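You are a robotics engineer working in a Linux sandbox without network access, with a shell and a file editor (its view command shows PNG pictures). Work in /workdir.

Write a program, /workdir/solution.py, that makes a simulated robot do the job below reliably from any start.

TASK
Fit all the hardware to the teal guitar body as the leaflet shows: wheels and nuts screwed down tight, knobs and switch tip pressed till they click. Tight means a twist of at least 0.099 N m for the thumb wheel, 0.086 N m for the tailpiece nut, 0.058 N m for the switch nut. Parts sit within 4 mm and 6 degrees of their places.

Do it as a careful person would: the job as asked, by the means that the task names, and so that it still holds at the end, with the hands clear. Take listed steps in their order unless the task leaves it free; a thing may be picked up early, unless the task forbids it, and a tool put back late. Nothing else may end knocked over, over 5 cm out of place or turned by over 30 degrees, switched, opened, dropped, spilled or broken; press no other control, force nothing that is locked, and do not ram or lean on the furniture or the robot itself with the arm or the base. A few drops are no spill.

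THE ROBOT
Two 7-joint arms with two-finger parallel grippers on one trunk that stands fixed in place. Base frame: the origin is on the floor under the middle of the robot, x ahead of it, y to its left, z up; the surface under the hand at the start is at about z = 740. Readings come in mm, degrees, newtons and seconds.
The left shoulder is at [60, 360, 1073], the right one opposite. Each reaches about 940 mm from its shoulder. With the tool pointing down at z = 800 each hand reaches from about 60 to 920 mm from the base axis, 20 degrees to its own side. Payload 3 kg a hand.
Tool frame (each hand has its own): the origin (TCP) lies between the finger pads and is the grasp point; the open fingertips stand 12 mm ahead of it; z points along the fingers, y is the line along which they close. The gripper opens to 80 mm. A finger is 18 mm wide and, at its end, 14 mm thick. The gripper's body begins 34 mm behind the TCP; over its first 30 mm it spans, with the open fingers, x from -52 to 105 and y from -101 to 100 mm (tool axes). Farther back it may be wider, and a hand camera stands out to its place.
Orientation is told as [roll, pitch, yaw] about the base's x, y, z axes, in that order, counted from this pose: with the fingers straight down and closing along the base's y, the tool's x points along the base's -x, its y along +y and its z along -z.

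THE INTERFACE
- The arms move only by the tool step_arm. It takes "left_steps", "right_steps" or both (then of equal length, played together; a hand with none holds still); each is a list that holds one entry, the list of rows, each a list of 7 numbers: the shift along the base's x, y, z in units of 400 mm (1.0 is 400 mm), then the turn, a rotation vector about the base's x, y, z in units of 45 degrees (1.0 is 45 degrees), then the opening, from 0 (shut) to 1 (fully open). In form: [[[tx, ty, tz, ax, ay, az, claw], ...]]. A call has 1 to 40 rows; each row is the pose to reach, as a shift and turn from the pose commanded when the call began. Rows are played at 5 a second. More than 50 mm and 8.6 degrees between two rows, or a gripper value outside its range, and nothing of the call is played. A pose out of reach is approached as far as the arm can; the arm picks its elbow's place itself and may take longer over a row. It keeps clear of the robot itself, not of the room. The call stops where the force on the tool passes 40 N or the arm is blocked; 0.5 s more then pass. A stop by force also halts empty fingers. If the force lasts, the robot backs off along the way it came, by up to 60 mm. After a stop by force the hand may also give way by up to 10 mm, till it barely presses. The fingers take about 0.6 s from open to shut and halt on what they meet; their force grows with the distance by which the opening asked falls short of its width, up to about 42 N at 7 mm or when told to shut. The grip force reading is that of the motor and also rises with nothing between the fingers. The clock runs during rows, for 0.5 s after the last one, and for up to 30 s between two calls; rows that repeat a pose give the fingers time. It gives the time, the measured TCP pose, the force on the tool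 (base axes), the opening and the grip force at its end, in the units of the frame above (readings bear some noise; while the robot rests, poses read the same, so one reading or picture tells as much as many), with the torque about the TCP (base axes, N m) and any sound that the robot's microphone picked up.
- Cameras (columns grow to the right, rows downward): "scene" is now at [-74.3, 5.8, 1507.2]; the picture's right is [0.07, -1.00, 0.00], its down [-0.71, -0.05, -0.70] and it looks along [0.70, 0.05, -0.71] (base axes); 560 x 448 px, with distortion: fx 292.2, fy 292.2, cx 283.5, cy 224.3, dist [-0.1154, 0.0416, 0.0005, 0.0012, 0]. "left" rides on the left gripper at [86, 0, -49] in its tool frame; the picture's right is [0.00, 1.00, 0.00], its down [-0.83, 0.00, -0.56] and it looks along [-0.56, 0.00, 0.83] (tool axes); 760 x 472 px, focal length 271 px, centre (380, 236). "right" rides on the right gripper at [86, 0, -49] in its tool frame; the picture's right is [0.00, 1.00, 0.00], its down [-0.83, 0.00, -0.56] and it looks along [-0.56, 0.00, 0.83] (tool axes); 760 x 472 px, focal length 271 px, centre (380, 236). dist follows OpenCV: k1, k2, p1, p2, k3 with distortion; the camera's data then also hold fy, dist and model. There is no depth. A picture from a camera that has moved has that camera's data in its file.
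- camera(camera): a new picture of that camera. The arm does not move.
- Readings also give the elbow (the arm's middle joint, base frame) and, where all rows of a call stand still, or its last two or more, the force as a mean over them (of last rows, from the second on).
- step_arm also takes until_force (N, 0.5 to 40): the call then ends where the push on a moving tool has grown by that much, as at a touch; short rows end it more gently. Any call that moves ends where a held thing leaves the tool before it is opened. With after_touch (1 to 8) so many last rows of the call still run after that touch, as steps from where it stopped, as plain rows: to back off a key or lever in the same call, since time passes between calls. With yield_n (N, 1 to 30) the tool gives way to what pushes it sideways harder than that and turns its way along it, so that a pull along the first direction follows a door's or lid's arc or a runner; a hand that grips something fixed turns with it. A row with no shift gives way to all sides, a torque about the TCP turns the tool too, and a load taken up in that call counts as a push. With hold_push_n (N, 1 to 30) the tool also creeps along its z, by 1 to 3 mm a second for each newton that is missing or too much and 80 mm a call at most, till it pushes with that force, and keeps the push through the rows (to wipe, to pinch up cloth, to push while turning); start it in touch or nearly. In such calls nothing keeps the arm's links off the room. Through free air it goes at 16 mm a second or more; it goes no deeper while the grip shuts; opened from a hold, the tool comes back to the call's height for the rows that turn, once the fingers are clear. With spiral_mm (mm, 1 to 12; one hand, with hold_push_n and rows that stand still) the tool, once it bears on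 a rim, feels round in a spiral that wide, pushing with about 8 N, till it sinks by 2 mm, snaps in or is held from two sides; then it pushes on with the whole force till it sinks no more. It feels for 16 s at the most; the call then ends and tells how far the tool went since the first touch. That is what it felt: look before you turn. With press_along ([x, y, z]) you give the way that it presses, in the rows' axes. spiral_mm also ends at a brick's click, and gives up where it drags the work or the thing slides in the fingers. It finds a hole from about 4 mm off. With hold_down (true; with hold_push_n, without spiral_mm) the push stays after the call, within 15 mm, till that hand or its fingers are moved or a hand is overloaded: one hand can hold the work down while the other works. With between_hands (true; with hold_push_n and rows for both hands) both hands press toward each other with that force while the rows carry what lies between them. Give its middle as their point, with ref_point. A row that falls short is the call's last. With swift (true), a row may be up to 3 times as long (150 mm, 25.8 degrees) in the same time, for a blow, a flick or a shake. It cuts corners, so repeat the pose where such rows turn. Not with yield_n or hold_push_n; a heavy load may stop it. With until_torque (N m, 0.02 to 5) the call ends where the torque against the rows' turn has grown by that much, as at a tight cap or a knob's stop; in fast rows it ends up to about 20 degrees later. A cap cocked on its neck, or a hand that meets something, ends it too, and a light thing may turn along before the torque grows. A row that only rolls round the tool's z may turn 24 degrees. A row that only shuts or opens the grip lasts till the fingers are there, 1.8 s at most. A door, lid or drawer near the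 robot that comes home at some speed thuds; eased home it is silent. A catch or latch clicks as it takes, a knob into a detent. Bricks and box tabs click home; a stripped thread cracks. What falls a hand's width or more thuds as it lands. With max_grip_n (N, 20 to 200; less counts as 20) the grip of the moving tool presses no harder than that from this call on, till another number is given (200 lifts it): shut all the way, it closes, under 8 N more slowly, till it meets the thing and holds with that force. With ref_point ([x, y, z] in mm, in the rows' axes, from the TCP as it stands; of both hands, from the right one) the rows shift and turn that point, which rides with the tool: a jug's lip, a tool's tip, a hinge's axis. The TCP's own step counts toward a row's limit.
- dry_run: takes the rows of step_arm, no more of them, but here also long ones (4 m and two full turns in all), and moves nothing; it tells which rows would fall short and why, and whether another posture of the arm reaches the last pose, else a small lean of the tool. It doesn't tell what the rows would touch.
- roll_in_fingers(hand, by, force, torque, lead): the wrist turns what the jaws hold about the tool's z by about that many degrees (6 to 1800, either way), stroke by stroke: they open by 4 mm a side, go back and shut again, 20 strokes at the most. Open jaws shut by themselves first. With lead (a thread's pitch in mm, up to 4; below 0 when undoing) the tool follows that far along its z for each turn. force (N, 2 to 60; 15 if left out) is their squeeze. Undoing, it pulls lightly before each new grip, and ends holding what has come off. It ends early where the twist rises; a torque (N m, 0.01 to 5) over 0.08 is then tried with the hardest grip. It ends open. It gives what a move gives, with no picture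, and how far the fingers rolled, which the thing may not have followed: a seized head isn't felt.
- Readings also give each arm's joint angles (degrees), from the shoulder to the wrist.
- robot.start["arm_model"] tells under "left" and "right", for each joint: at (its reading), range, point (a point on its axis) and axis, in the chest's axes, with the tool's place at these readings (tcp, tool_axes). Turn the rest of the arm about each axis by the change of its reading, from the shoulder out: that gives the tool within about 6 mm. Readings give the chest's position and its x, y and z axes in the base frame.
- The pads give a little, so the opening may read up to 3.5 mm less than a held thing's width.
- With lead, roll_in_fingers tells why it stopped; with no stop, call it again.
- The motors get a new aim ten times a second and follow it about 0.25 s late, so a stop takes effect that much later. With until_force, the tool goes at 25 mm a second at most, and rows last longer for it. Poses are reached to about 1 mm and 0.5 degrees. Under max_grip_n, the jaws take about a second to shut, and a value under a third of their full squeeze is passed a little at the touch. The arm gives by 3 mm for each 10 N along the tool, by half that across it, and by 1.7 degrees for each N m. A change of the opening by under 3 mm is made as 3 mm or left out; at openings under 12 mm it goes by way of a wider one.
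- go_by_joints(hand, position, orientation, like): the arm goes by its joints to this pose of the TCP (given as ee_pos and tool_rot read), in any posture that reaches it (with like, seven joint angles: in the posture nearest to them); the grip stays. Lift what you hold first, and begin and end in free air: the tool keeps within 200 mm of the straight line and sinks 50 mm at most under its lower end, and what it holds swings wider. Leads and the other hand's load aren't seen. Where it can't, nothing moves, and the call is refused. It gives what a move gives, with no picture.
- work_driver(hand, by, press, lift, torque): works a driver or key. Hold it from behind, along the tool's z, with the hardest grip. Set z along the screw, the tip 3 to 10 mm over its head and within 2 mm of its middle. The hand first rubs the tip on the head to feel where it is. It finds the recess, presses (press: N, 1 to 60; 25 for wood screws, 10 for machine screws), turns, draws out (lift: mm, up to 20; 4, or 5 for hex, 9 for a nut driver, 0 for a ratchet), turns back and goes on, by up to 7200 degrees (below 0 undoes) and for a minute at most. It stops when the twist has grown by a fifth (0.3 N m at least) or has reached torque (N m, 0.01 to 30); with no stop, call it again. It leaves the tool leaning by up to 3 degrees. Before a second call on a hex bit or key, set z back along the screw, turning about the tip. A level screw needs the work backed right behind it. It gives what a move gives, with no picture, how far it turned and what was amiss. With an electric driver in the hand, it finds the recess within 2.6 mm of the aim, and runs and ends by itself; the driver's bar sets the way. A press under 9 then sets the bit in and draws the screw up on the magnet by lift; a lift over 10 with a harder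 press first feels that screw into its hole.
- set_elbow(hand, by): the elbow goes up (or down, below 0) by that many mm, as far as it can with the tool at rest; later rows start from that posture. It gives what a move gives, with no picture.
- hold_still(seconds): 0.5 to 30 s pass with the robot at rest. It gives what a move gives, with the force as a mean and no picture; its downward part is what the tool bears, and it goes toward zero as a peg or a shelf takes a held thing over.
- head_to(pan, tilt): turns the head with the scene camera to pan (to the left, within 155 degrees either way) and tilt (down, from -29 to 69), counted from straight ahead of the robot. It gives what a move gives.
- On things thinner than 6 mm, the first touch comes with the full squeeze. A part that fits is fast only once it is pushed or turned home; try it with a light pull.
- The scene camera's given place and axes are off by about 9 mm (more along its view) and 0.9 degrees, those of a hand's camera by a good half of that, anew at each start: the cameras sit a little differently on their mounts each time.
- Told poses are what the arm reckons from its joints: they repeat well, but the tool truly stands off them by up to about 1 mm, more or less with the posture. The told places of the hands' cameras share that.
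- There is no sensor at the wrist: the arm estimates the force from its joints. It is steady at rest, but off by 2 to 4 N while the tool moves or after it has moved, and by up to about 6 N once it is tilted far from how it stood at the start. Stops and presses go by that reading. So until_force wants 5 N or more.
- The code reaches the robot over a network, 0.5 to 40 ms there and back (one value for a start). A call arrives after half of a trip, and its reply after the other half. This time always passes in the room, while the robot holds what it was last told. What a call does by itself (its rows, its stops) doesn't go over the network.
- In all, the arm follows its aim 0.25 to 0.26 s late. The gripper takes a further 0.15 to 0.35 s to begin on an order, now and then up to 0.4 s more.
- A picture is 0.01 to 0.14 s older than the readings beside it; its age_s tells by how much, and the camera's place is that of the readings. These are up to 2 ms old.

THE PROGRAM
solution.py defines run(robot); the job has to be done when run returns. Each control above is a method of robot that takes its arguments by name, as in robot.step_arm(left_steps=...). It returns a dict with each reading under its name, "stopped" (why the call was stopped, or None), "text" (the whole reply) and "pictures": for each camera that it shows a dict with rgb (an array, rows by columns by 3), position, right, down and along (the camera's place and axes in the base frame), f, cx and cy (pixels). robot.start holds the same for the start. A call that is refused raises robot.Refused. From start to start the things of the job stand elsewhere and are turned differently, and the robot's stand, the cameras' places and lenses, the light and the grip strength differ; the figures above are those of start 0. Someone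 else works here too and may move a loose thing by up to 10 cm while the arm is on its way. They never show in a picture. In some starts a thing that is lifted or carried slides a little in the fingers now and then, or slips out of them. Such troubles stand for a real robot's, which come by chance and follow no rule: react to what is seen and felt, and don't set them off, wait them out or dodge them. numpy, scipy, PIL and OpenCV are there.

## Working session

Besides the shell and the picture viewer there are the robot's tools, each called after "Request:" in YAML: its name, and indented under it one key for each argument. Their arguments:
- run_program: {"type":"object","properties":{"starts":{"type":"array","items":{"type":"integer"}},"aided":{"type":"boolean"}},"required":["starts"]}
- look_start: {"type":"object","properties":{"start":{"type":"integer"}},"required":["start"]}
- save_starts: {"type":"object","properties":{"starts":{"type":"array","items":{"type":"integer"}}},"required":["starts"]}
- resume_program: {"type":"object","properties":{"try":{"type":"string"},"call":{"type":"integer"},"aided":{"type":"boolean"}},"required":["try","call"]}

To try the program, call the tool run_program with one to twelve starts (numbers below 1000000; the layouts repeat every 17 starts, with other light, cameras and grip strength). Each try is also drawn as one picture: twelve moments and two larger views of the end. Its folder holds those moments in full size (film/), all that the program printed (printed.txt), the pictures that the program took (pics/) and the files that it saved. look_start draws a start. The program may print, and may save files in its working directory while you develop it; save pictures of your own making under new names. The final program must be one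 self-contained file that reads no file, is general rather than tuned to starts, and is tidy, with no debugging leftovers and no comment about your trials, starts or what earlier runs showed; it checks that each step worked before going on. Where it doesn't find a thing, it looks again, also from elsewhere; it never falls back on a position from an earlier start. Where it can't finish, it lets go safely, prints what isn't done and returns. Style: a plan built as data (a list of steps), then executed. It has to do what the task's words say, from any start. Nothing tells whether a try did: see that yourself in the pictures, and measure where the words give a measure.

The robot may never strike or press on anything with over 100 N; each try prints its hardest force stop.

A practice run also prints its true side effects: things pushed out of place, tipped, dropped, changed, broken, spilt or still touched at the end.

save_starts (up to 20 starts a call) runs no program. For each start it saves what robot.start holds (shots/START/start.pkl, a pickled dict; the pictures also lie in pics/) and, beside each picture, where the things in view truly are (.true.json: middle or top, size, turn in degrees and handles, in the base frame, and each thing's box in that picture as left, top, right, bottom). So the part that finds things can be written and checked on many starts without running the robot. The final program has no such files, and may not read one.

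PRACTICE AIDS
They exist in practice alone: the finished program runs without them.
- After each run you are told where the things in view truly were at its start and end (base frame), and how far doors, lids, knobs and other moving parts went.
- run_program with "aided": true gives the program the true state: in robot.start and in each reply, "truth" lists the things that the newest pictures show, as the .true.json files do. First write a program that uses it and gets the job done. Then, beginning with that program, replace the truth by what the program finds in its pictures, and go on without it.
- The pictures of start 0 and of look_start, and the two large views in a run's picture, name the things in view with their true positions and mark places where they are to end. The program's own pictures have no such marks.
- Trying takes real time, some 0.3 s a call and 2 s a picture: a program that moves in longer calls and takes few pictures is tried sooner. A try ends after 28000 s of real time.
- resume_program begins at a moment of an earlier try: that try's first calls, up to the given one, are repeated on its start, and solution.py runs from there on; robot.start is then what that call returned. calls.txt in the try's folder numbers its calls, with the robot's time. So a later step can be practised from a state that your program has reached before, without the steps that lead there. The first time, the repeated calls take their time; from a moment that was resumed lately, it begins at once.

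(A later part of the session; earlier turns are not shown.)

```bash
cd /workdir; cat src/00_head.py src/10_geometry.py src/20_model.py
```

```text
"""Fits the hardware to the guitar body as the leaflet shows.

Lengths are in mm, angles in degrees, forces in N and twists in N m.
"""
import contextlib
import copy
import functools
import itertools
from dataclasses import dataclass, field, replace

import cv2
import numpy as np
from scipy import ndimage
from scipy.interpolate import CubicSpline
from scipy.spatial.transform import Rotation

# ---------------------------------------------------------------------------------------------
# Poses and solids
# ---------------------------------------------------------------------------------------------


def pose(at=(0, 0, 0), yaw=0.0, pitch=0.0):
    """The 4 x 4 pose at a point, pitched about y and then turned about z."""
    cy, sy = np.cos(np.radians(yaw)), np.sin(np.radians(yaw))
    cp, sp = np.cos(np.radians(pitch)), np.sin(np.radians(pitch))
    return np.array([[cy * cp, -sy, cy * sp, at[0]], [sy * cp, cy, sy * sp, at[1]],
                     [-sp, 0, cp, at[2]], [0, 0, 0, 1.0]])


def nudge(step):
    """The pose of a shift and a rotation vector."""
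    result = pose(step[:3])
    result[:3, :3] = Rotation.from_rotvec(step[3:6], degrees=True).as_matrix()
    return result


def tool_pose(aim):
    """The tool's pose at an aim (x, y, z, yaw, pitch). A positive pitch raises the camera's side."""
    return pose(aim[:3], *aim[3:]) * (-1, 1, -1, 1)


def aim_of(tool):
    return np.r_[tool[:3, 3], heading(tool), np.degrees(np.arctan2(tool[2, 0], -tool[2, 2]))]


def between(aims, stride, swing):
    """The stations after the first aim, at most a stride and a swing apart, along straight legs."""
    stations = []
    for a, b in zip(aims, aims[1:]):
        count = int(max(np.linalg.norm((b - a)[:3]) / stride, np.linalg.norm((b - a)[3:]) / swing)) + 1
        stations += list(np.linspace(a, b, count + 1)[1:])
    return stations


def carry(frame, points):
    """Points given in a frame, told in its parent."""
    return np.asarray(points, float) @ frame[:3, :3].T + frame[:3, 3]


def within(frame, points):
    """Points given in a frame's parent, told in the frame."""
    return (np.asarray(points, float) - frame[:3, 3]) @ frame[:3, :3]


def heading(frame):
    return np.degrees(np.arctan2(-frame[0, 1], frame[1, 1]))


def wrap(angle, period=360.0):
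    return (angle + period / 2) % period - period / 2


def apart(a, b):
    """The level distance between two points."""
    return float(np.hypot(a[0] - b[0], a[1] - b[1]))


def line(a, b, spacing=3.0):
    """Points along a straight edge, and its direction at each."""
    a, b = np.asarray(a, float), np.asarray(b, float)
    length = np.linalg.norm(b - a)
    count = max(2, round(length / spacing))
    share = (np.arange(count)[:, None] + 0.5) / count
    return np.hstack([a + (b - a) * share, np.tile((b - a) / length, (count, 1))])


def circle(x, y, z, radius):
    turn = np.linspace(0, 2 * np.pi, max(10, round(2.6 * radius)), endpoint=False)
    cos, sin = np.cos(turn), np.sin(turn)
    return np.c_[x + radius * cos, y + radius * sin, z + 0 * cos, -sin, cos, 0 * cos]


def rectangle(x, y, z, length, width, spacing=3.0):
    corners = [(x + a * length / 2, y + b * width / 2, z) for a, b in ((-1, -1), (1, -1), (1, 1), (-1, 1))]
    return np.vstack([line(corners[i - 1], corners[i], spacing) for i in range(4)])


def loop(corners, spacing=2.5):
    """Points evenly spread round a closed polygon, and its direction at each."""
    sides = np.roll(corners, -1, axis=0) - corners
    lengths = np.linalg.norm(sides, axis=1)
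    starts = np.cumsum(lengths) - lengths
    stations = np.arange(spacing / 2, lengths.sum(), spacing)
    side = np.searchsorted(starts, stations, side='right') - 1
    ways = sides[side] / lengths[side, None]
    return np.hstack([corners[side] + ways * (stations - starts[side])[:, None], ways])


def moved(frame, edges):
    """Edge points (place and direction) given in a frame, told in its parent."""
    return np.hstack([carry(frame, edges[:, :3]), edges[:, 3:] @ frame[:3, :3].T])


class Solid:
    """A box (size along x, y and z) or a drum (diameter, height) that stands on its frame.

    From the height `shoulder` up it narrows, by `inset` all round. Marks are edges on its top, and
    may go `through` to its underside. A box may have a `window` (size along x and y) right through it.
    """

    def __init__(self, size, frame=None, shoulder=0.0, inset=0.0, marks=(), through=False, window=None):
        self.size, self.shoulder, self.inset, self.window = size, shoulder, inset, window
        self.marks = [rectangle(0, 0, size[-1], *window)] if window else marks
        self.marks_below = [mark * (1, 1, 0, 1, 1, 1) for mark in marks if through]
        self.frame = np.eye(4) if frame is None else frame
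        self.round, self.height = len(size) == 2, size[-1]
        self.half = np.array([size[0], size[-2], size[-1]]) / 2

    def placed(self, frame):
        result = copy.copy(self)
        result.frame = frame @ self.frame
        return result

    def rim(self, z, inset=0.0):
        x, y = self.half[:2] - inset
        return circle(0, 0, z, x) if self.round else rectangle(0, 0, z, 2 * x, 2 * y)

    def corners(self):
        turn = np.linspace(0, 2 * np.pi, 32, endpoint=False)
        unit = np.c_[np.cos(turn), np.sin(turn)] if self.round else np.array([(1, 1), (1, -1), (-1, 1), (-1, -1)])
        return np.vstack([np.c_[unit * (self.half[:2] - inset), np.full(len(unit), z)]
                          for z, inset in ((0, 0), (self.shoulder, 0), (self.height, self.inset))])

    def edges(self, eye):
        """The edges seen from the eye: the outline, the creases within it and the marks."""
        eye = within(self.frame, eye)
        sight = (0, 0, self.half[2]) - eye
        sight /= np.linalg.norm(sight)
        corners = self.corners()
        flat = (corners - eye) / ((corners - eye) @ sight)[:, None] @ np.linalg.svd(sight[None])[2][1:].T
        hull = corners[cv2.convexHull(flat.astype(np.float32), returnPoints=False)[:, 0]]
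        creases, marks = np.zeros((2, 0, 6))
        for z, inset, seen, extra in ((0, 0, eye[2] < 0, self.marks_below),
                                      (self.height, self.inset, eye[2] > self.height, self.marks)):
            if seen:
                rim = self.rim(z, inset)
                creases = rim[rim[:, 4] * (eye[0] - rim[:, 0]) > rim[:, 3] * (eye[1] - rim[:, 1])]
                marks = np.vstack([marks, *extra])
        return [moved(self.frame, edges) for edges in (loop(hull), creases, marks)]

    def hides(self, points, eye, margin=-0.3):
        """Which of the points lie behind or within the solid, grown by the margin."""
        start = within(self.frame, points) - [0, 0, self.half[2]]
        way = within(self.frame, eye) - [0, 0, self.half[2]] - start
        way = np.where(np.abs(way) < 1e-9, 1e-9, way)
        half = self.half + margin
        ends = np.sort([(-half - start) / way, (half - start) / way], axis=0)
        enter, leave = np.maximum(ends[0].max(1), 0), np.minimum(ends[1].min(1), 1)
        hidden = enter < leave
        if self.round:
            nearest = np.clip(-(start * way)[:, :2].sum(1) / (way[:, :2] ** 2).sum(1), enter, leave)
            hidden &= np.linalg.norm((start + nearest[:, None] * way)[:, :2], axis=1) < half[0]
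        return hidden

    def distance(self, points, filled=False):
        """How far the points are from the solid, as it is or with its window filled; negative within it."""
        local = np.abs(within(self.frame, points) - [0, 0, self.half[2]])
        if self.round:
            return outside_by(np.c_[np.hypot(local[:, 0], local[:, 1]), local[:, 2]] - self.half[1:])
        if self.window and not filled:
            return np.maximum(outside_by(local - self.half), -outside_by(local[:, :2] - np.divide(self.window, 2)))
        return outside_by(local - self.half)

    def core(self):
        """Points just within its outer edges."""
        return np.vstack([self.rim(z, 2)[:, :3] for z in (0.1 * self.height, 0.9 * self.height)])

    def surface(self, spacing):
        """Points spread over its faces."""
        axes = [np.linspace(-half, half, int(2 * half / spacing) + 2) for half in self.half]
        points = np.stack(np.meshgrid(*axes), -1).reshape(-1, 3)
        points = points[np.isclose(np.abs(points), self.half).any(1)]
        if self.round:
            points[:, :2] *= (np.abs(points[:, :2]).max(1) / (np.hypot(*points[:, :2].T) + 1e-9))[:, None]
        return carry(self.frame, points + (0, 0, self.half[2]))


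def outside_by(beyond):
    """The signed distances of points that lie by these amounts beyond faces at right angles."""
    return np.linalg.norm(np.maximum(beyond, 0), axis=1) + np.minimum(beyond.max(1), 0)


def span(x, y, z):
    """The box between the given bounds."""
    return Solid((abs(x[1] - x[0]), abs(y[1] - y[0]), abs(z[1] - z[0])), pose((np.mean(x), np.mean(y), min(z))))


def unhidden(edges, eye, solids, margin=-0.3):
    for solid in solids:
        edges = edges[~solid.hides(edges[:, :3], eye, margin)]
    return edges


# ---------------------------------------------------------------------------------------------
# The robot's hand, the body and the hardware
# ---------------------------------------------------------------------------------------------

TABLE, BODY_TOP = 740.0, 782.0
HAND_CAMERA = np.array([[0, -0.8273, -0.5618, 86], [1, 0, 0, 0], [0, -0.5618, 0.8273, -49], [0, 0, 0, 1]])
MOUNT_SPREAD = (3, 3, 3, 0.5, 0.5, 0.5)
EDGE_STRENGTH = 0.4
FINGERTIP, FINGER_WIDTH = 12.2, 18.0
PALM = [span((-23, 23), (-101, 101), (-95, -37)), span((-52, -23), (-18, 18), (-88, -45)),
        span((23, 85), (-8, 8), (-88, -58)), span((-12, 12), (-12, 12), (-25, 0)).placed(HAND_CAMERA),
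        span((-28, 28), (-95, 95), (-160, -95)), Solid((92, 188), pose((0, 0, -292)))]


def finger_solids(gap, tip=10.0):
    return [span((-9, 9), (side * (gap / 2 + inner), side * (gap / 2 + outer)), z) for side in (1, -1)
            for inner, outer, z in ((0, 14, (-6, tip)), (8, 22, (-16, -6)), (0, 26, (-40, -16)))]


@functools.lru_cache(maxsize=None)
def hand_points(gap):
    """Points spread over the hand, in the tool's frame."""
    return np.vstack([solid.surface(6) for solid in finger_solids(gap, FINGERTIP)]
                     + [solid.surface(10) for solid in PALM])


def fingers_below(pitch):
    """How far the fingers reach below the TCP."""
    return FINGERTIP * np.cos(np.radians(pitch)) + FINGER_WIDTH / 2 * abs(np.sin(np.radians(pitch)))


def pad_edges(gap):
    """The edges of the dark finger pads that the hand's camera sees, in the tool's frame."""
    lines = (((8.8, 9.35, 7), (8.8, 9.35, -4)), ((8.8, 2, 9.45), (8.8, 13, 9.45)),
             ((8.8, 1.5, -5.7), (8.8, 7.5, -5.7)), ((-8.8, 1.5, -5.7), (-8.8, 7, -5.7)),
             ((6, 8.1, -6), (-6, 8.1, -6)))
    return np.vstack([line(*[(x, side * (gap / 2 + y), z) for x, y, z in ends], spacing=1.5)
                      for side in (1, -1) for ends in lines])


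# The body's frame lies on its top face, in the middle of the bridge cavity, with x toward the neck.
POSTS, STUDS, SWITCH = ((-55, 37), (-55, -37)), ((-107, 41), (-107, -41)), (125, 86)
INNER_SHAFTS, OUTER_SHAFTS = ((-33, -96), (-111, -88)), ((-76.6, -124.7), (-151, -100))
CONTOUR = np.array([
    (179.5, 28.5), (175.0, 50.0), (180.5, 73.2), (192.8, 87.8), (196.6, 98.7), (187.4, 114.2),
    (161.0, 119.0), (124.8, 118.7), (92.5, 109.8), (63.0, 103.3), (33.2, 108.9), (-6.7, 124.8),
    (-47.0, 139.1), (-87.0, 147.3), (-126.8, 140.4), (-155.5, 124.5), (-175.2, 90.4), (-184.9, 50.2),
    (-187.8, 0.0), (-184.8, -50.1), (-175.4, -90.4), (-156.2, -126.4), (-127.1, -143.2), (-87.0, -149.8),
    (-47.0, -141.2), (-7.2, -126.4), (32.9, -109.8), (63.0, -102.6), (92.6, -109.0), (129.0, -114.3),
    (156.8, -109.7), (170.3, -94.1), (161.5, -73.8), (157.5, -58.0), (165.9, -42.7), (175.5, -27.7)])
RECESSES = np.vstack([rectangle(0, 0, 0, 40, 72), rectangle(82, 0, 0, 40, 72), line((125, -25, 0), (125, 25, 0)),
                      line((125, 27, 0), (170, 27, 0)), line((125, -27, 0), (170, -27, 0))])
POCKETS = [span((-20, 20), (-36, 36), (-16, 40)), span((62, 102), (-36, 36), (-16, 40)), span((125, 209), (-27, 27), (-16, 40))]
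BULK = [span(x, y, (TABLE - BODY_TOP, -1.5)) for x, y in (
    ((-180, -20), (-120, 115)), ((20, 62), (-36, 36)), ((102, 125), (-36, 36)), ((-20, 160), (36, 105)), ((-20, 160), (-105, -36)))]
FITTINGS = [Solid(size, pose((*at, 0))) for places, sizes in (
    (POSTS, ((12, 2.5), (5, 26))), (STUDS, ((16, 2.5), (8, 24))), ((SWITCH,), ((12, 11), (3.6, 28))),
    (INNER_SHAFTS + OUTER_SHAFTS, ((12, 2.5), (5.7, 14)))) for at in places for size in sizes]


def smooth_contour():
    run_length = np.r_[0, np.cumsum(np.linalg.norm(np.diff(CONTOUR, axis=0), axis=1))]
    spline, stations = CubicSpline(run_length, np.c_[CONTOUR, np.full(len(CONTOUR), -1.6)]), np.arange(0, run_length[-1], 7)
    return np.hstack([spline(stations), spline(stations, 1)])


OUTLINE = smooth_contour()
OFF_OUTLINE = np.array([[-cv2.pointPolygonTest(OUTLINE[:, :2].astype(np.float32), (x, y), True)
                         for y in range(-300, 301, 4)] for x in range(-300, 301, 4)])

# The leaflet's frame lies on the table under the middle of its lower edge. It leans back by 30 degrees.
LEAFLET_FACE = pose((0, 0, 6), pitch=30)
LEAFLET_EDGES = moved(LEAFLET_FACE, np.vstack(
    [line((0, -202, z), (0, 202, z), 12) for z in (0, 96, 183, 271, 297)]
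    + [line((0, y, z), (0, y, 271), 8) for y, z in ((-210, 0), (-101, 96), (0, 8), (101, 96), (210, 0))]))

# The ways a colour may look, as bounds on log ratios to the surroundings. Gold tops may glare white.
COLOURS = {
    'black': [{'darkest': (-9, -0.45), 'warmth': (-9, 0.15)}],
    'gold': [{'warmth': (0.3, 9), 'redness': (-9, 0.25)},
             {'top': (0.25, 9), 'darkest': (-0.45, 9), 'top warmth': (-9, 0.05)}],
    'cream': [{'top': (0.12, 9), 'warmth': (-9, 0.27)}],
    'chrome': [{'top': (-0.45, 9), 'warmth': (-9, 0.17)}],
    'orange': [{'redness': (0.38, 9)}]}


ON_END = -1


@functools.lru_cache(maxsize=None)
def tipped(tilt):
    """The turn that tips a part about its y by that angle, or stands it on its end."""
    return nudge((0, 0, 0, 90, 0, 0) if tilt == ON_END else (0, 0, 0, 0, tilt, 0))


@dataclass(frozen=True, eq=False)
class Kind:
    """A kind of part. Its frame lies in the middle of its underside, with y along its length.

    `hold` is the TCP's height over its underside, `stand` the height of the stand that it may
    lie on, and `tilt` the way it is laid out: upright (0), on its side (90), upside down (180) or ON_END.
    `spots` (x, y, z, radius) are a blind hole, poles or saddles, which tell its top from its underside.
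    `slants` are further tilts at which it can come to rest.
    """
    name: str
    solid: Solid
    colour: str
    hold: float = 13.0
    stand: float = 0.0
    tilt: int = 0
    spots: tuple = ()
    slants: tuple = ()

    @property
    def long(self):
        """Whether it is too long to go between the fingers lengthwise."""
        return self.solid.size[-2] > 72

    @property
    def may_tip(self):
        """Whether it can come to lie on its side, and be righted from there."""
        return not self.solid.window and self.solid.height > 4

    def extent(self, tilt):
        """Its size along x, y and z when it lies that way."""
        return np.abs(tipped(tilt)[:3, :3]) @ self.solid.half * 2

    def rest(self, tilt):
        """Its frame when it lies that way, in the level frame under its middle."""
        return pose((0, 0, self.extent(tilt)[2] / 2)) @ tipped(tilt) @ pose((0, 0, -self.solid.height / 2))

    def lying(self, tilt, at=(0, 0, 0), yaw=0.0):
        return Part(self, pose(at, yaw) @ self.rest(tilt), tilt)


def pierced(size, radius, places=((0, 0),), **shape):
    return Solid(size, marks=[circle(x, y, size[-1], radius) for x, y in places], **shape)


POLES = list(itertools.product((-9, 9), np.linspace(-25, 25, 6)))
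POLE_SPOTS = tuple((x, y, 30, 2.4) for x, y in POLES)
SADDLES = tuple((0, y, 11.5, 3.4) for y in np.linspace(-26, 26, 6))
KNOB = Solid((24.5, 16), shoulder=7, inset=1.1)
TAILPIECE = Kind('tailpiece', pierced((17.8, 103.7, 11.8), 4.75, ((0, -41), (0, 41))), 'gold')
BRIDGE = Kind('bridge', pierced((14, 91.7, 9.5), 3.2, ((0, -37), (0, 37)), through=True), 'gold',
              spots=SADDLES, slants=(141,))
BLACK_PICKUP = Kind('black pickup', pierced((37.3, 69.3, 30), 2.4, POLES, shoulder=29, inset=0.8), 'black', 31,
                    spots=POLE_SPOTS)
GOLD_PICKUP = Kind('gold pickup', Solid((37.3, 69.3, 30), shoulder=29, inset=0.8), 'gold', 31, spots=POLE_SPOTS)
PICKUP_RING = Kind('pickup ring', Solid((49.3, 89.3, 8), window=(40, 72)), 'cream', 14.5)
WHEEL = Kind('thumb wheel', pierced((21.6, 8), 2.8), 'gold')
TAILPIECE_NUT = Kind('tailpiece nut', pierced((21.6, 10.7), 4.3), 'black')
SWITCH_RING = Kind('switch ring', pierced((36, 2), 6.55), 'cream', 8, stand=18)
SWITCH_NUT = Kind('switch nut', pierced((20, 8), 6.2), 'chrome')
SWITCH_TIP = Kind('switch tip', Solid((12, 18), shoulder=14.5, inset=2), 'orange', tilt=90, spots=((0, 0, 0, 2.1),))
CREAM_KNOB = Kind('cream knob', KNOB, 'cream', 16, spots=((0, 0, 0, 3.1),))
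BLACK_KNOB = Kind('black knob', KNOB, 'black', 16, spots=((0, 0, 0, 3.1),))
KINDS = (TAILPIECE, BRIDGE, BLACK_PICKUP, GOLD_PICKUP, PICKUP_RING, WHEEL, TAILPIECE_NUT, SWITCH_RING,
         SWITCH_NUT, SWITCH_TIP, CREAM_KNOB, BLACK_KNOB)


@dataclass(frozen=True, eq=False)
class Step:
    """Puts a part at its place on the body, and screws or presses it home if that is asked.

    The heights are of the part's underside over the body's top: where it meets what it goes
    over or into (`entry`), where it comes to rest by itself (`start`) and where it is home (`seat`).
    """
    kind: Kind
    place: tuple
    entry: float
    start: float
    seat: float
    finish: str = 'rest'
    lead: float = 0.0
    tight: float = 0.0

    def frame(self, height, yaw=0.0):
        return pose((*self.place, height), yaw)


PLAN = [
    Step(TAILPIECE, (-107, 0), 24, 3, 3),
    *(Step(WHEEL, post, 26, 7.4, 2.5, 'screw', lead=0.8, tight=0.099) for post in POSTS),
    Step(BRIDGE, (-55, 0), 26, 10.5, 10.5),
    *(Step(TAILPIECE_NUT, stud, 24, 22.2, 14.7, 'screw', lead=1.25, tight=0.086) for stud in STUDS),
    Step(BLACK_PICKUP, (0, 0), 0, -16, -16),
    Step(GOLD_PICKUP, (82, 0), 0, -16, -16),
    Step(PICKUP_RING, (0, 0), 14, 0, 0),
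    Step(PICKUP_RING, (82, 0), 14, 0, 0),
    Step(SWITCH_RING, SWITCH, 11, 0, 0),
    Step(SWITCH_NUT, SWITCH, 11, 8, 2, 'screw', lead=1.0, tight=0.058),
    Step(SWITCH_TIP, SWITCH, 28, 23.5, 16.5, 'press'),
    *(Step(CREAM_KNOB, shaft, 15, 4.5, 3, 'press') for shaft in INNER_SHAFTS),
    *(Step(BLACK_KNOB, shaft, 15, 4.5, 3, 'press') for shaft in OUTER_SHAFTS)]
```

```bash
cd /workdir; cat src/45_parts.py src/50_arm.py
```

```text
@dataclass(eq=False)
class Part:
    """A part at a frame. `tilt` is the way it lies, or will lie once it is put down.

    One that is `askew` has come to rest on or against other things.
    """
    kind: Kind
    frame: np.ndarray
    tilt: int = 0
    score: float = 1.0
    askew: bool = False

    @property
    def ground(self):
        """The frame under its middle, which is level unless it is askew."""
        return self.frame @ np.linalg.inv(self.kind.rest(self.tilt))

    @property
    def on_stand(self):
        return self.kind.stand and abs(self.ground[2, 3] - TABLE - self.kind.stand) < 1.2

    @property
    def on_body(self):
        return self.ground[2, 3] > TABLE + 10 and not self.on_stand

    @property
    def top(self):
        return self.ground[2, 3] + self.kind.extent(self.tilt)[2]

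    @property
    def turns(self):
        """The period of its yaw as it lies, or 0 where the yaw doesn't matter."""
        return 360 if self.tilt == 90 or self.tilt and self.kind.long else 0 if self.kind.solid.round else 180

    @property
    def reversed(self):
        """The same shape at the same place, with its top and its underside exchanged."""
        return replace(self.kind.lying(180 - self.tilt, self.ground[:3, 3], heading(self.ground) + 180), score=self.score)

    @property
    def solid(self):
        return self.kind.solid.placed(self.frame)

    @property
    def middle(self):
        return carry(self.frame, (0, 0, self.kind.solid.height / 2))

    @property
    def width(self):
        """Its size along the y of the frame that it is given in: between the fingers, for a held part."""
        return 2 * self.kind.solid.half[np.abs(self.frame[1, :3]).argmax()]

    def edges(self, view, screens=()):
        """The outline, creases and marks that the view would show of it."""
        return [unhidden(edges[view.shows(edges[:, :3])], view.eye, screens, 1.0)
                for edges in self.solid.edges(view.eye)]


def refine(part, views, screens=(), reaches=(4, 3, 2, 1.5), spread=None):
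    """The part, shifted and turned about its middle till its edges fit the views.

    Unless it is askew or a spread is given for the shift and the turn, it stays on its support.
    """
    centre = pose(part.middle, heading(part.frame))

    def place(x):
        return centre @ nudge(x) @ np.linalg.inv(centre) @ part.frame

    def sightings(x):
        for view in views:
            edges = np.vstack(replace(part, frame=place(x)).edges(view, screens))
            yield view, moved(np.linalg.inv(place(x)), edges), place
    free = (5, 5, 6, 20, 20, 15) if part.askew else (3, 3, 0.2, 0.01, 0.01, 6 if part.turns else 0.01)
    return replace(part, frame=place(fit_edges(sightings, spread or free, reaches)))


def colour_at(view, edges, teal_counts):
    """The median log colour at the points, or None if there are none."""
    if not len(edges):
        return None
    tones = view.sample(view.project(edges[None, :, :3]))[0]
    return np.median(tones if teal_counts or is_teal(tones).all() else tones[~is_teal(tones)], axis=0)


def colour_match(part, view):
    """How well the part's top and sides, against what lies round it, have its colour; from 0 to 1.

    The body has colours of its own: there, orange is judged by itself, and other parts only have to stand out.
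    """
    solid = part.solid
    sides = moved(solid.frame, solid.rim(0.4 * solid.height, 0.2))
    sides = sides[~solid.hides(sides[:, :3], view.eye, -0.5)]
    around = moved(solid.frame, solid.rim(0, -9))
    around = around[~solid.hides(around[:, :3], view.eye, 3)]
    top = moved(solid.frame, solid.rim(solid.height, solid.inset + 2))
    top, sides, around = (colour_at(view, edges, part.on_body) for edges in (top, sides, around))
    faces = np.array([top, top if sides is None else sides])
    red, green, blue = (faces - (0 if around is None else around)).T
    if part.on_body and part.kind.colour == 'orange':
        return float(np.clip((faces[:, 0] - faces[:, 1]).mean() / 0.15 - 1.3, 0, 1))
    if part.on_body:
        return 0.0 if is_teal(top) else min(np.abs([red, green, blue]).max() / 0.3, 1)
    light = (red + green + blue) / 3
    tints = {'top': light[0], 'darkest': light.min(), 'redness': (red - green).max(),
             'warmth': (red - blue).max(), 'top warmth': (red - blue)[0]}
    return max(np.prod([np.clip(min(tints[tint] - low, high - tints[tint]) / 0.15 + 1, 0, 1)
                        for tint, (low, high) in look.items()]) for look in COLOURS[part.kind.colour])


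def shape_match(part, view, screens=()):
    """How well the view shows the part's edges, from 0 to 1, and what share of its outline is in sight.

    The short edges of a box count as much as its long ones.
    """
    outline, creases, marks = part.edges(view, screens)
    groups = [(outline, 3), (creases, 1), (marks, 2)]
    if not part.solid.round:
        sides = np.vstack([outline, creases])
        long = np.abs(sides[:, 3:] @ part.frame[:3, 1]) > 0.9
        groups = [(sides[long], 2), (sides[~long], 2), (marks, 2)]
    groups = [(view.support(edges, 0.7 if part.solid.round else 1.2).mean(), weight)
              for edges, weight in groups if len(edges) > 3]
    match = sum(support * weight for support, weight in groups) / max(1, sum(weight for _, weight in groups))
    return match, len(outline) / len(part.solid.edges(view.eye)[0])


def spot_contrast(part, view):
    """How much the part's spots stand out from the face round them, were it lying that way."""
    contrasts = []
    for x, y, z, radius in part.kind.spots:
        probes = np.vstack([circle(x, y, z, 0.25 * radius), circle(x, y, z, radius + 1.3)])[:, :3]
        shifts = level_grid((0, 0), 1.8, 0.6, 0).reshape(-1, 1, 3)
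        tones = view.sample(view.project(carry(part.frame, probes + shifts)))
        middle, (low, high) = tones[:, :10].mean(1), np.percentile(tones[:, 10:], (10, 90), axis=1)
        contrasts.append(np.maximum(low - middle, middle - high).max())
    return float(np.percentile(contrasts, 75))


def appraise(part, views, screens=()):
    """The part with its score: how surely the views show it there.

    On the table, near views count most. The body has edges of its own, so there every view has to agree.
    """
    scores, weights = [0.0], [1e-9]
    for view in views:
        match, share = shape_match(part, view, screens)
        if share > (0.3 if part.on_body else 0.5):
            scores.append(match * colour_match(part, view))
            weights.append(share if part.on_body else (300 * share / np.linalg.norm(view.eye - part.middle)) ** 3)
    return replace(part, score=float(np.average(scores, weights=weights)))


def propose(view, model, centre, half, base):
    """Places on the level `base` at which the view may show a part that lies like the model."""
    solid, (x, y, z) = model.kind.solid, model.kind.extent(model.tilt)
    if model.tilt % 180:
        widest = (z / 2,) if solid.round or model.tilt in model.kind.slants else (0, z)
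        edges = np.vstack([rectangle(0, 0, height, x, y) for height in widest])
    else:
        edges = np.vstack([solid.rim(z, solid.inset), solid.rim(0), *(solid.marks if len(solid.marks) < 3 else ())])
    cell, yaws = (1.25, range(0, model.turns // 2 or 1, 15)) if solid.round else (2.0, range(0, 180, 3))
    grid, score, yaw = match_level(view, edges[::1 + len(edges) // 90], centre, half, base, yaws, cell)
    peaks = np.argwhere((score == ndimage.maximum_filter(score, 7)) & (score > 0.35))
    for i, j in sorted(peaks, key=lambda peak: -score[tuple(peak)]):
        for flip in range(0, model.turns or 1, 180):
            yield model.kind.lying(model.tilt, (*grid[i, j, :2], base), yaw[i, j] + flip)


def find_parts(views, models, centre, half, base, allowed, screens=()):
    """The parts like these models that the views may show on the level `base`, or on their stands."""
    for model, view in itertools.product(models, views):
        for level in {base, base + model.kind.stand}:
            likely = (part for part in propose(view, model, centre, half, level) if allowed(part)
                      and view.shows(part.middle[None])[0] and colour_match(part, view) > 0.3)
            for part in itertools.islice(likely, 8):
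                part = refine(part, [view], screens, (7, 5, 3, 2) if part.tilt != part.kind.tilt else (3, 2))
                yield appraise(refine(part, views, screens, (2, 1.5)), views, screens)


def askew_part(kind, middle, turn):
    """The part with that middle and those axes, named by the way of lying that it is nearest to."""
    _, y, z = (turn if turn[2, 2] > 0 else turn * (-1, 1, -1)).T
    if kind.solid.round:
        y = np.cross((0, 0, 1), z) / np.hypot(*z[:2])
    frame = pose(middle - z * kind.solid.height / 2)
    frame[:3, :3] = np.transpose([np.cross(y, z), y, z])
    if frame[2, 0] > 0:
        frame = frame @ pose(yaw=180)
    return Part(kind, frame, 90 if kind.may_tip and -frame[2, 0] > frame[2, 2] else 0, askew=True)


def find_askew(views, kind, body, hints, swarms=12, size=100):
    """The parts of a kind that may lean on the body or on what stands on it.

    Swarms of poses set out from the hints and from where most views show something strange. Of each swarm,
    the poses that fit the pictures best are kept, varied less and less, and let down on the body's relief.
    """
    grid, covers = level_grid((0, 0), 220, 3, 15), [body.bare(view) * ~view.teal for view in views]
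    odds = np.sort([ndimage.gaussian_filter(view.sample(view.project(carry(body.frame, grid)), cover), 4)
                    for view, cover in zip(views, covers)], axis=0)[len(views) // 3].ravel() ** 2
    if odds.max() < 0.003 and not hints:
        return
    solid, relief, chance, count = kind.solid, body.relief(), np.random.default_rng(0), swarms * size
    edges = moved(pose((0, 0, -solid.half[2])), np.vstack([solid.rim(0), solid.rim(solid.height), *solid.marks[:2]]))
    edges, core = edges[::1 + len(edges) // 90], (solid.core() - (0, 0, solid.half[2]))[::2]
    places = chance.choice(grid.reshape(-1, 3), count, p=(odds + 1e-12) / (odds + 1e-12).sum())
    for first, hint in zip(range(0, count // 2, size), itertools.cycle(hints)):
        places[first:first + size] = within(body.frame, hint)
    turns = Rotation.from_euler('yz', chance.uniform(-1, 1, (count, 2)) * (90 if kind.may_tip else 45, 180), degrees=True)
    for spread in np.geomspace(1, 0.15, 30):
        places = (places + chance.normal(0, 6 * spread, (count, 3))) * (1, 1, 0)
        turns = Rotation.from_rotvec(chance.normal(0, 10 * spread, (count, 3)), degrees=True) * turns
        axes = turns.as_matrix().transpose(0, 2, 1)
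        x, y, z = np.moveaxis(core @ axes + places[:, None], 2, 0)
        places[:, 2] = (ndimage.map_coordinates(relief, [x / 2 + 150, y / 2 + 150], order=0) - z).max(1)
        places[:, 2] += chance.normal(1, 1.5, count)
        inner, outer = (carry(body.frame, points @ axes + places[:, None]) for points in (core, edges[:, :3]))
        merits = sum(view.nearness(outer, edges[:, 3:] @ axes @ body.frame[:3, :3].T, 12 * spread)
                     + view.sample(view.project(inner), cv2.GaussianBlur(cover / 2 - view.teal, (0, 0), 8 * spread)).mean(1)
                     for view, cover in zip(views, covers))
        best = np.argsort(-merits.reshape(swarms, size))[:, np.arange(size) % (size // 3)]
        best = (best + size * np.arange(swarms)[:, None]).ravel()
        places, turns = places[best], turns[best]
    screens = body.bulk + body.solids
    for place, turn in zip(places[::size], turns[::size].as_matrix()):
        part = askew_part(kind, carry(body.frame, place), body.frame[:3, :3] @ turn)
        part = appraise(refine(part, views, screens, (5, 4, 3, 2, 1.5)), views, screens)
        if part.score > 0.64:
            yield replace(part, score=0.9 * part.score)


def likeliest(parts, wanted):
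    """The parts that are likely enough, best first, each at a place of its own.

    A part beyond the wanted kinds has to be the likelier.
    """
    chosen = []
    for part in sorted(parts, key=lambda part: -part.score):
        surplus = [other.kind for other in chosen].count(part.kind) >= wanted.count(part.kind)
        if part.score > (0.6 if surplus else 0.35) and not any(overlap(part, other) for other in chosen):
            chosen.append(part)
    return chosen


def overlap(a, b):
    """Whether two parts would take up the same room, seen from above."""
    return any(p.solid.distance(np.r_[q.middle[:2], p.middle[2]][None], filled=True)[0] < 0.7 * q.kind.solid.half[0]
               for p, q in ((a, b), (b, a)))


# ---------------------------------------------------------------------------------------------
# The arms
# ---------------------------------------------------------------------------------------------

FULL_GRIP, FIRM_GRIP, LIGHT_GRIP = 200, 34, 20
TOUCH = 7.0


class Trouble(Exception):
    """Something didn't go as it should."""


class Arm:
    """One arm. `held` is the part in its fingers, in the tool's frame."""

    def __init__(self, robot, side):
        self.robot, self.side, self.sign = robot, side, 1 if side == 'left' else -1
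        self.shoulder = np.array([60, 360 * self.sign, 1073])
        self.mid_wrist = -45 * self.sign
        self.rest = np.array([330.0, 560 * self.sign, 1000, 0, 0])
        self.mount, self.held, self.clicked = np.zeros(6), None, False
        self.read(robot.start)
        self.opening, self.plain_joints = self.gap, self.joints

    def read(self, reply):
        at, angles, self.joints, force, torque, self.gap = (reply[f'{self.side}_{name}'] for name in (
            'ee_pos', 'tool_rot', 'joint angles', 'ft_force', 'ft_torque', 'finger_gap'))
        self.tool = pose(at)
        self.tool[:3, :3] = Rotation.from_euler('xyz', angles, degrees=True).as_matrix() * (-1, 1, -1)
        wound = self.bearing(at) + self.sign * self.joints[6]
        self.aim = np.r_[at, wound + wrap(angles[2] - wound), angles[1]]
        self.push, self.twist = force[2], torque[2]
        self.clicked |= any(row.startswith('heard') and ('snap' in row or 'click' in row)
                            for row in reply['text'].splitlines())

    def bearing(self, point):
        return np.degrees(np.arctan2(point[1] - self.shoulder[1], point[0] - self.shoulder[0]))

    def winding(self, aim):
        """How far the wrist is wound from the middle of its range at the aim."""
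        tool = tool_pose(aim)
        wrist = carry(tool, (0, 0, -210))
        forearm = (wrist - self.shoulder - (0, 0, 0.2 * apart(wrist, self.shoulder))) @ tool[:3, :2]
        plain = aim[3] - self.bearing(wrist)
        return plain + wrap(np.degrees(np.arctan2(-forearm[1], -forearm[0])) - plain) - self.mid_wrist

    def wind(self, aim):
        """The aim, with its yaw counted as the wrist has to wind for it."""
        return aim - (0, 0, 0, 360 * round(self.winding(aim) / 360), 0)

    def reaches(self, aim, spare=1.0):
        """Whether the aim lies within the arm's reach and the wrist's range, with something to spare."""
        tool = tool_pose(aim)
        wrist = carry(tool, (0, 0, -210)) - self.shoulder
        along = wrist @ tool[:3, 2]
        stretch = np.hypot(along, np.linalg.norm(wrist - along * tool[:3, 2]) - 88)
        in_line_with_forearm = not -35 < aim[4] < 55 and tool[:3, 2] @ pose(yaw=self.bearing(aim))[:3, 0] > 0.35
        return (214 + 10 * spare < stretch < 718 - 10 * spare and abs(self.winding(aim)) < 158 - 20 * spare
                and self.sign * aim[1] > -320 and not in_line_with_forearm)

    def rows(self, stations):
        """The rows that lead to the stations. A turn of over 180 degrees keeps its sense."""
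        rows = []
        for aim in stations:
            turn = Rotation.from_matrix(tool_pose(aim)[:3, :3] @ self.tool[:3, :3].T).as_rotvec(degrees=True)
            if abs(aim[3] - self.aim[3]) > 150 and turn[2] * (aim[3] - self.aim[3]) < 0:
                turn *= 1 - 360 / np.linalg.norm(turn)
            rows.append([*(aim[:3] - self.aim[:3]) / 400, *turn / 45])
        return rows

    def steps(self, rows):
        return {f'{self.side}_steps': [[[*map(float, row), float(np.clip(self.opening / 80, 0, 1))] for row in rows]]}

    def can_follow(self, aims):
        rows = self.rows(between([self.aim, *aims], 150, 45))
        return len(rows) <= 40 and 'fall short' not in self.robot.dry_run(**self.steps(rows))['text']

    def play(self, rows, **options):
        """Plays the rows, and tells whether they ran to their end."""
        try:
            reply = self.robot.step_arm(**self.steps(rows), **options)
        except self.robot.Refused as refusal:
            raise Trouble(f'a move was refused: {refusal}') from refusal
        self.read(reply)
        if self.held and (self.gap < 3 or 'left the tool' in str(reply['stopped'])):
            name, self.held = self.held.kind.name, None
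            raise Trouble(f'the {name} has left the fingers')
        return not reply['stopped']

    def spans(self, width):
        """Whether the shut fingers have a thing of that width between them."""
        return width - 4 < self.gap < width + 2.5

    def go(self, *aims, stride=35.0, swing=8.0, **options):
        """Moves through the aims, and tells whether it did so without a stop."""
        stations = between([self.aim, *aims], stride, swing)
        return all(self.play(self.rows(stations[first:first + 25]), **options) for first in range(0, len(stations), 25))

    def move(self, *aims, **options):
        """Moves through the aims in free air, and makes sure that it has arrived."""
        if not self.go(*aims, **options):
            raise Trouble(f'the {self.side} hand was stopped on its way')
        if np.abs(self.aim - aims[-1]).max() > 8:
            raise Trouble(f'the {self.side} hand fell short of its aim')

    def feel_to(self, *aims, stride=5.0):
        """Moves slowly through the aims till it touches something. Tells whether it met nothing."""
        return self.go(*aims, stride=stride, until_force=TOUCH)

    def roll(self, by, sink=0.0, swing=23.0):
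        """Turns the upright hand about its own axis, and lets it sink as it turns."""
        last = np.r_[0, 0, -sink / 400, -self.tool[:3, 2] * by / 45]
        if not self.play(np.linspace(0, last, int(abs(by) / swing) + 2)[1:]):
            raise Trouble(f'the {self.side} hand was stopped as it turned')

    def unwind(self):
        """Goes to rest by the joints, in the posture that the arm began with."""
        with contextlib.suppress(self.robot.Refused):
            self.read(self.robot.go_by_joints(hand=self.side, position=self.rest[:3].tolist(), orientation=[0, 0, 0],
                                              like=list(self.plain_joints)))

    def stay(self, count=1, **options):
        return self.play(np.zeros((count, 6)), **options)

    def open(self, gap):
        self.held, self.opening = None, min(gap, 80.0)
        self.stay(2)

    def close(self, force=FULL_GRIP):
        """Shuts the fingers. A jolt halts them, so they may have to be told again."""
        self.opening = 0.0
        for _ in range(3):
            if self.stay(3, max_grip_n=force):
                break

    def look(self):
        self.stay()
        return View(self.robot.camera(camera=self.side)['pictures'][self.side], self.aim[:3], self.gap, self.mount)


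def camera_aim(eye, yaw, pitch):
    """The aim that brings the hand's camera to the given point."""
    return np.r_[np.subtract(eye, carry(tool_pose((0, 0, 0, yaw, pitch)), HAND_CAMERA[:3, 3])), yaw, pitch]


def backed(aim, height):
    """The aim, drawn back along the fingers till the TCP is at least at that height."""
    along = tool_pose(aim)[:3, 2]
    return aim + np.r_[along, 0, 0] * max(0.0, height - aim[2]) / along[2]


def lifted(aim, by):
    return aim + (0, 0, by, 0, 0)
```

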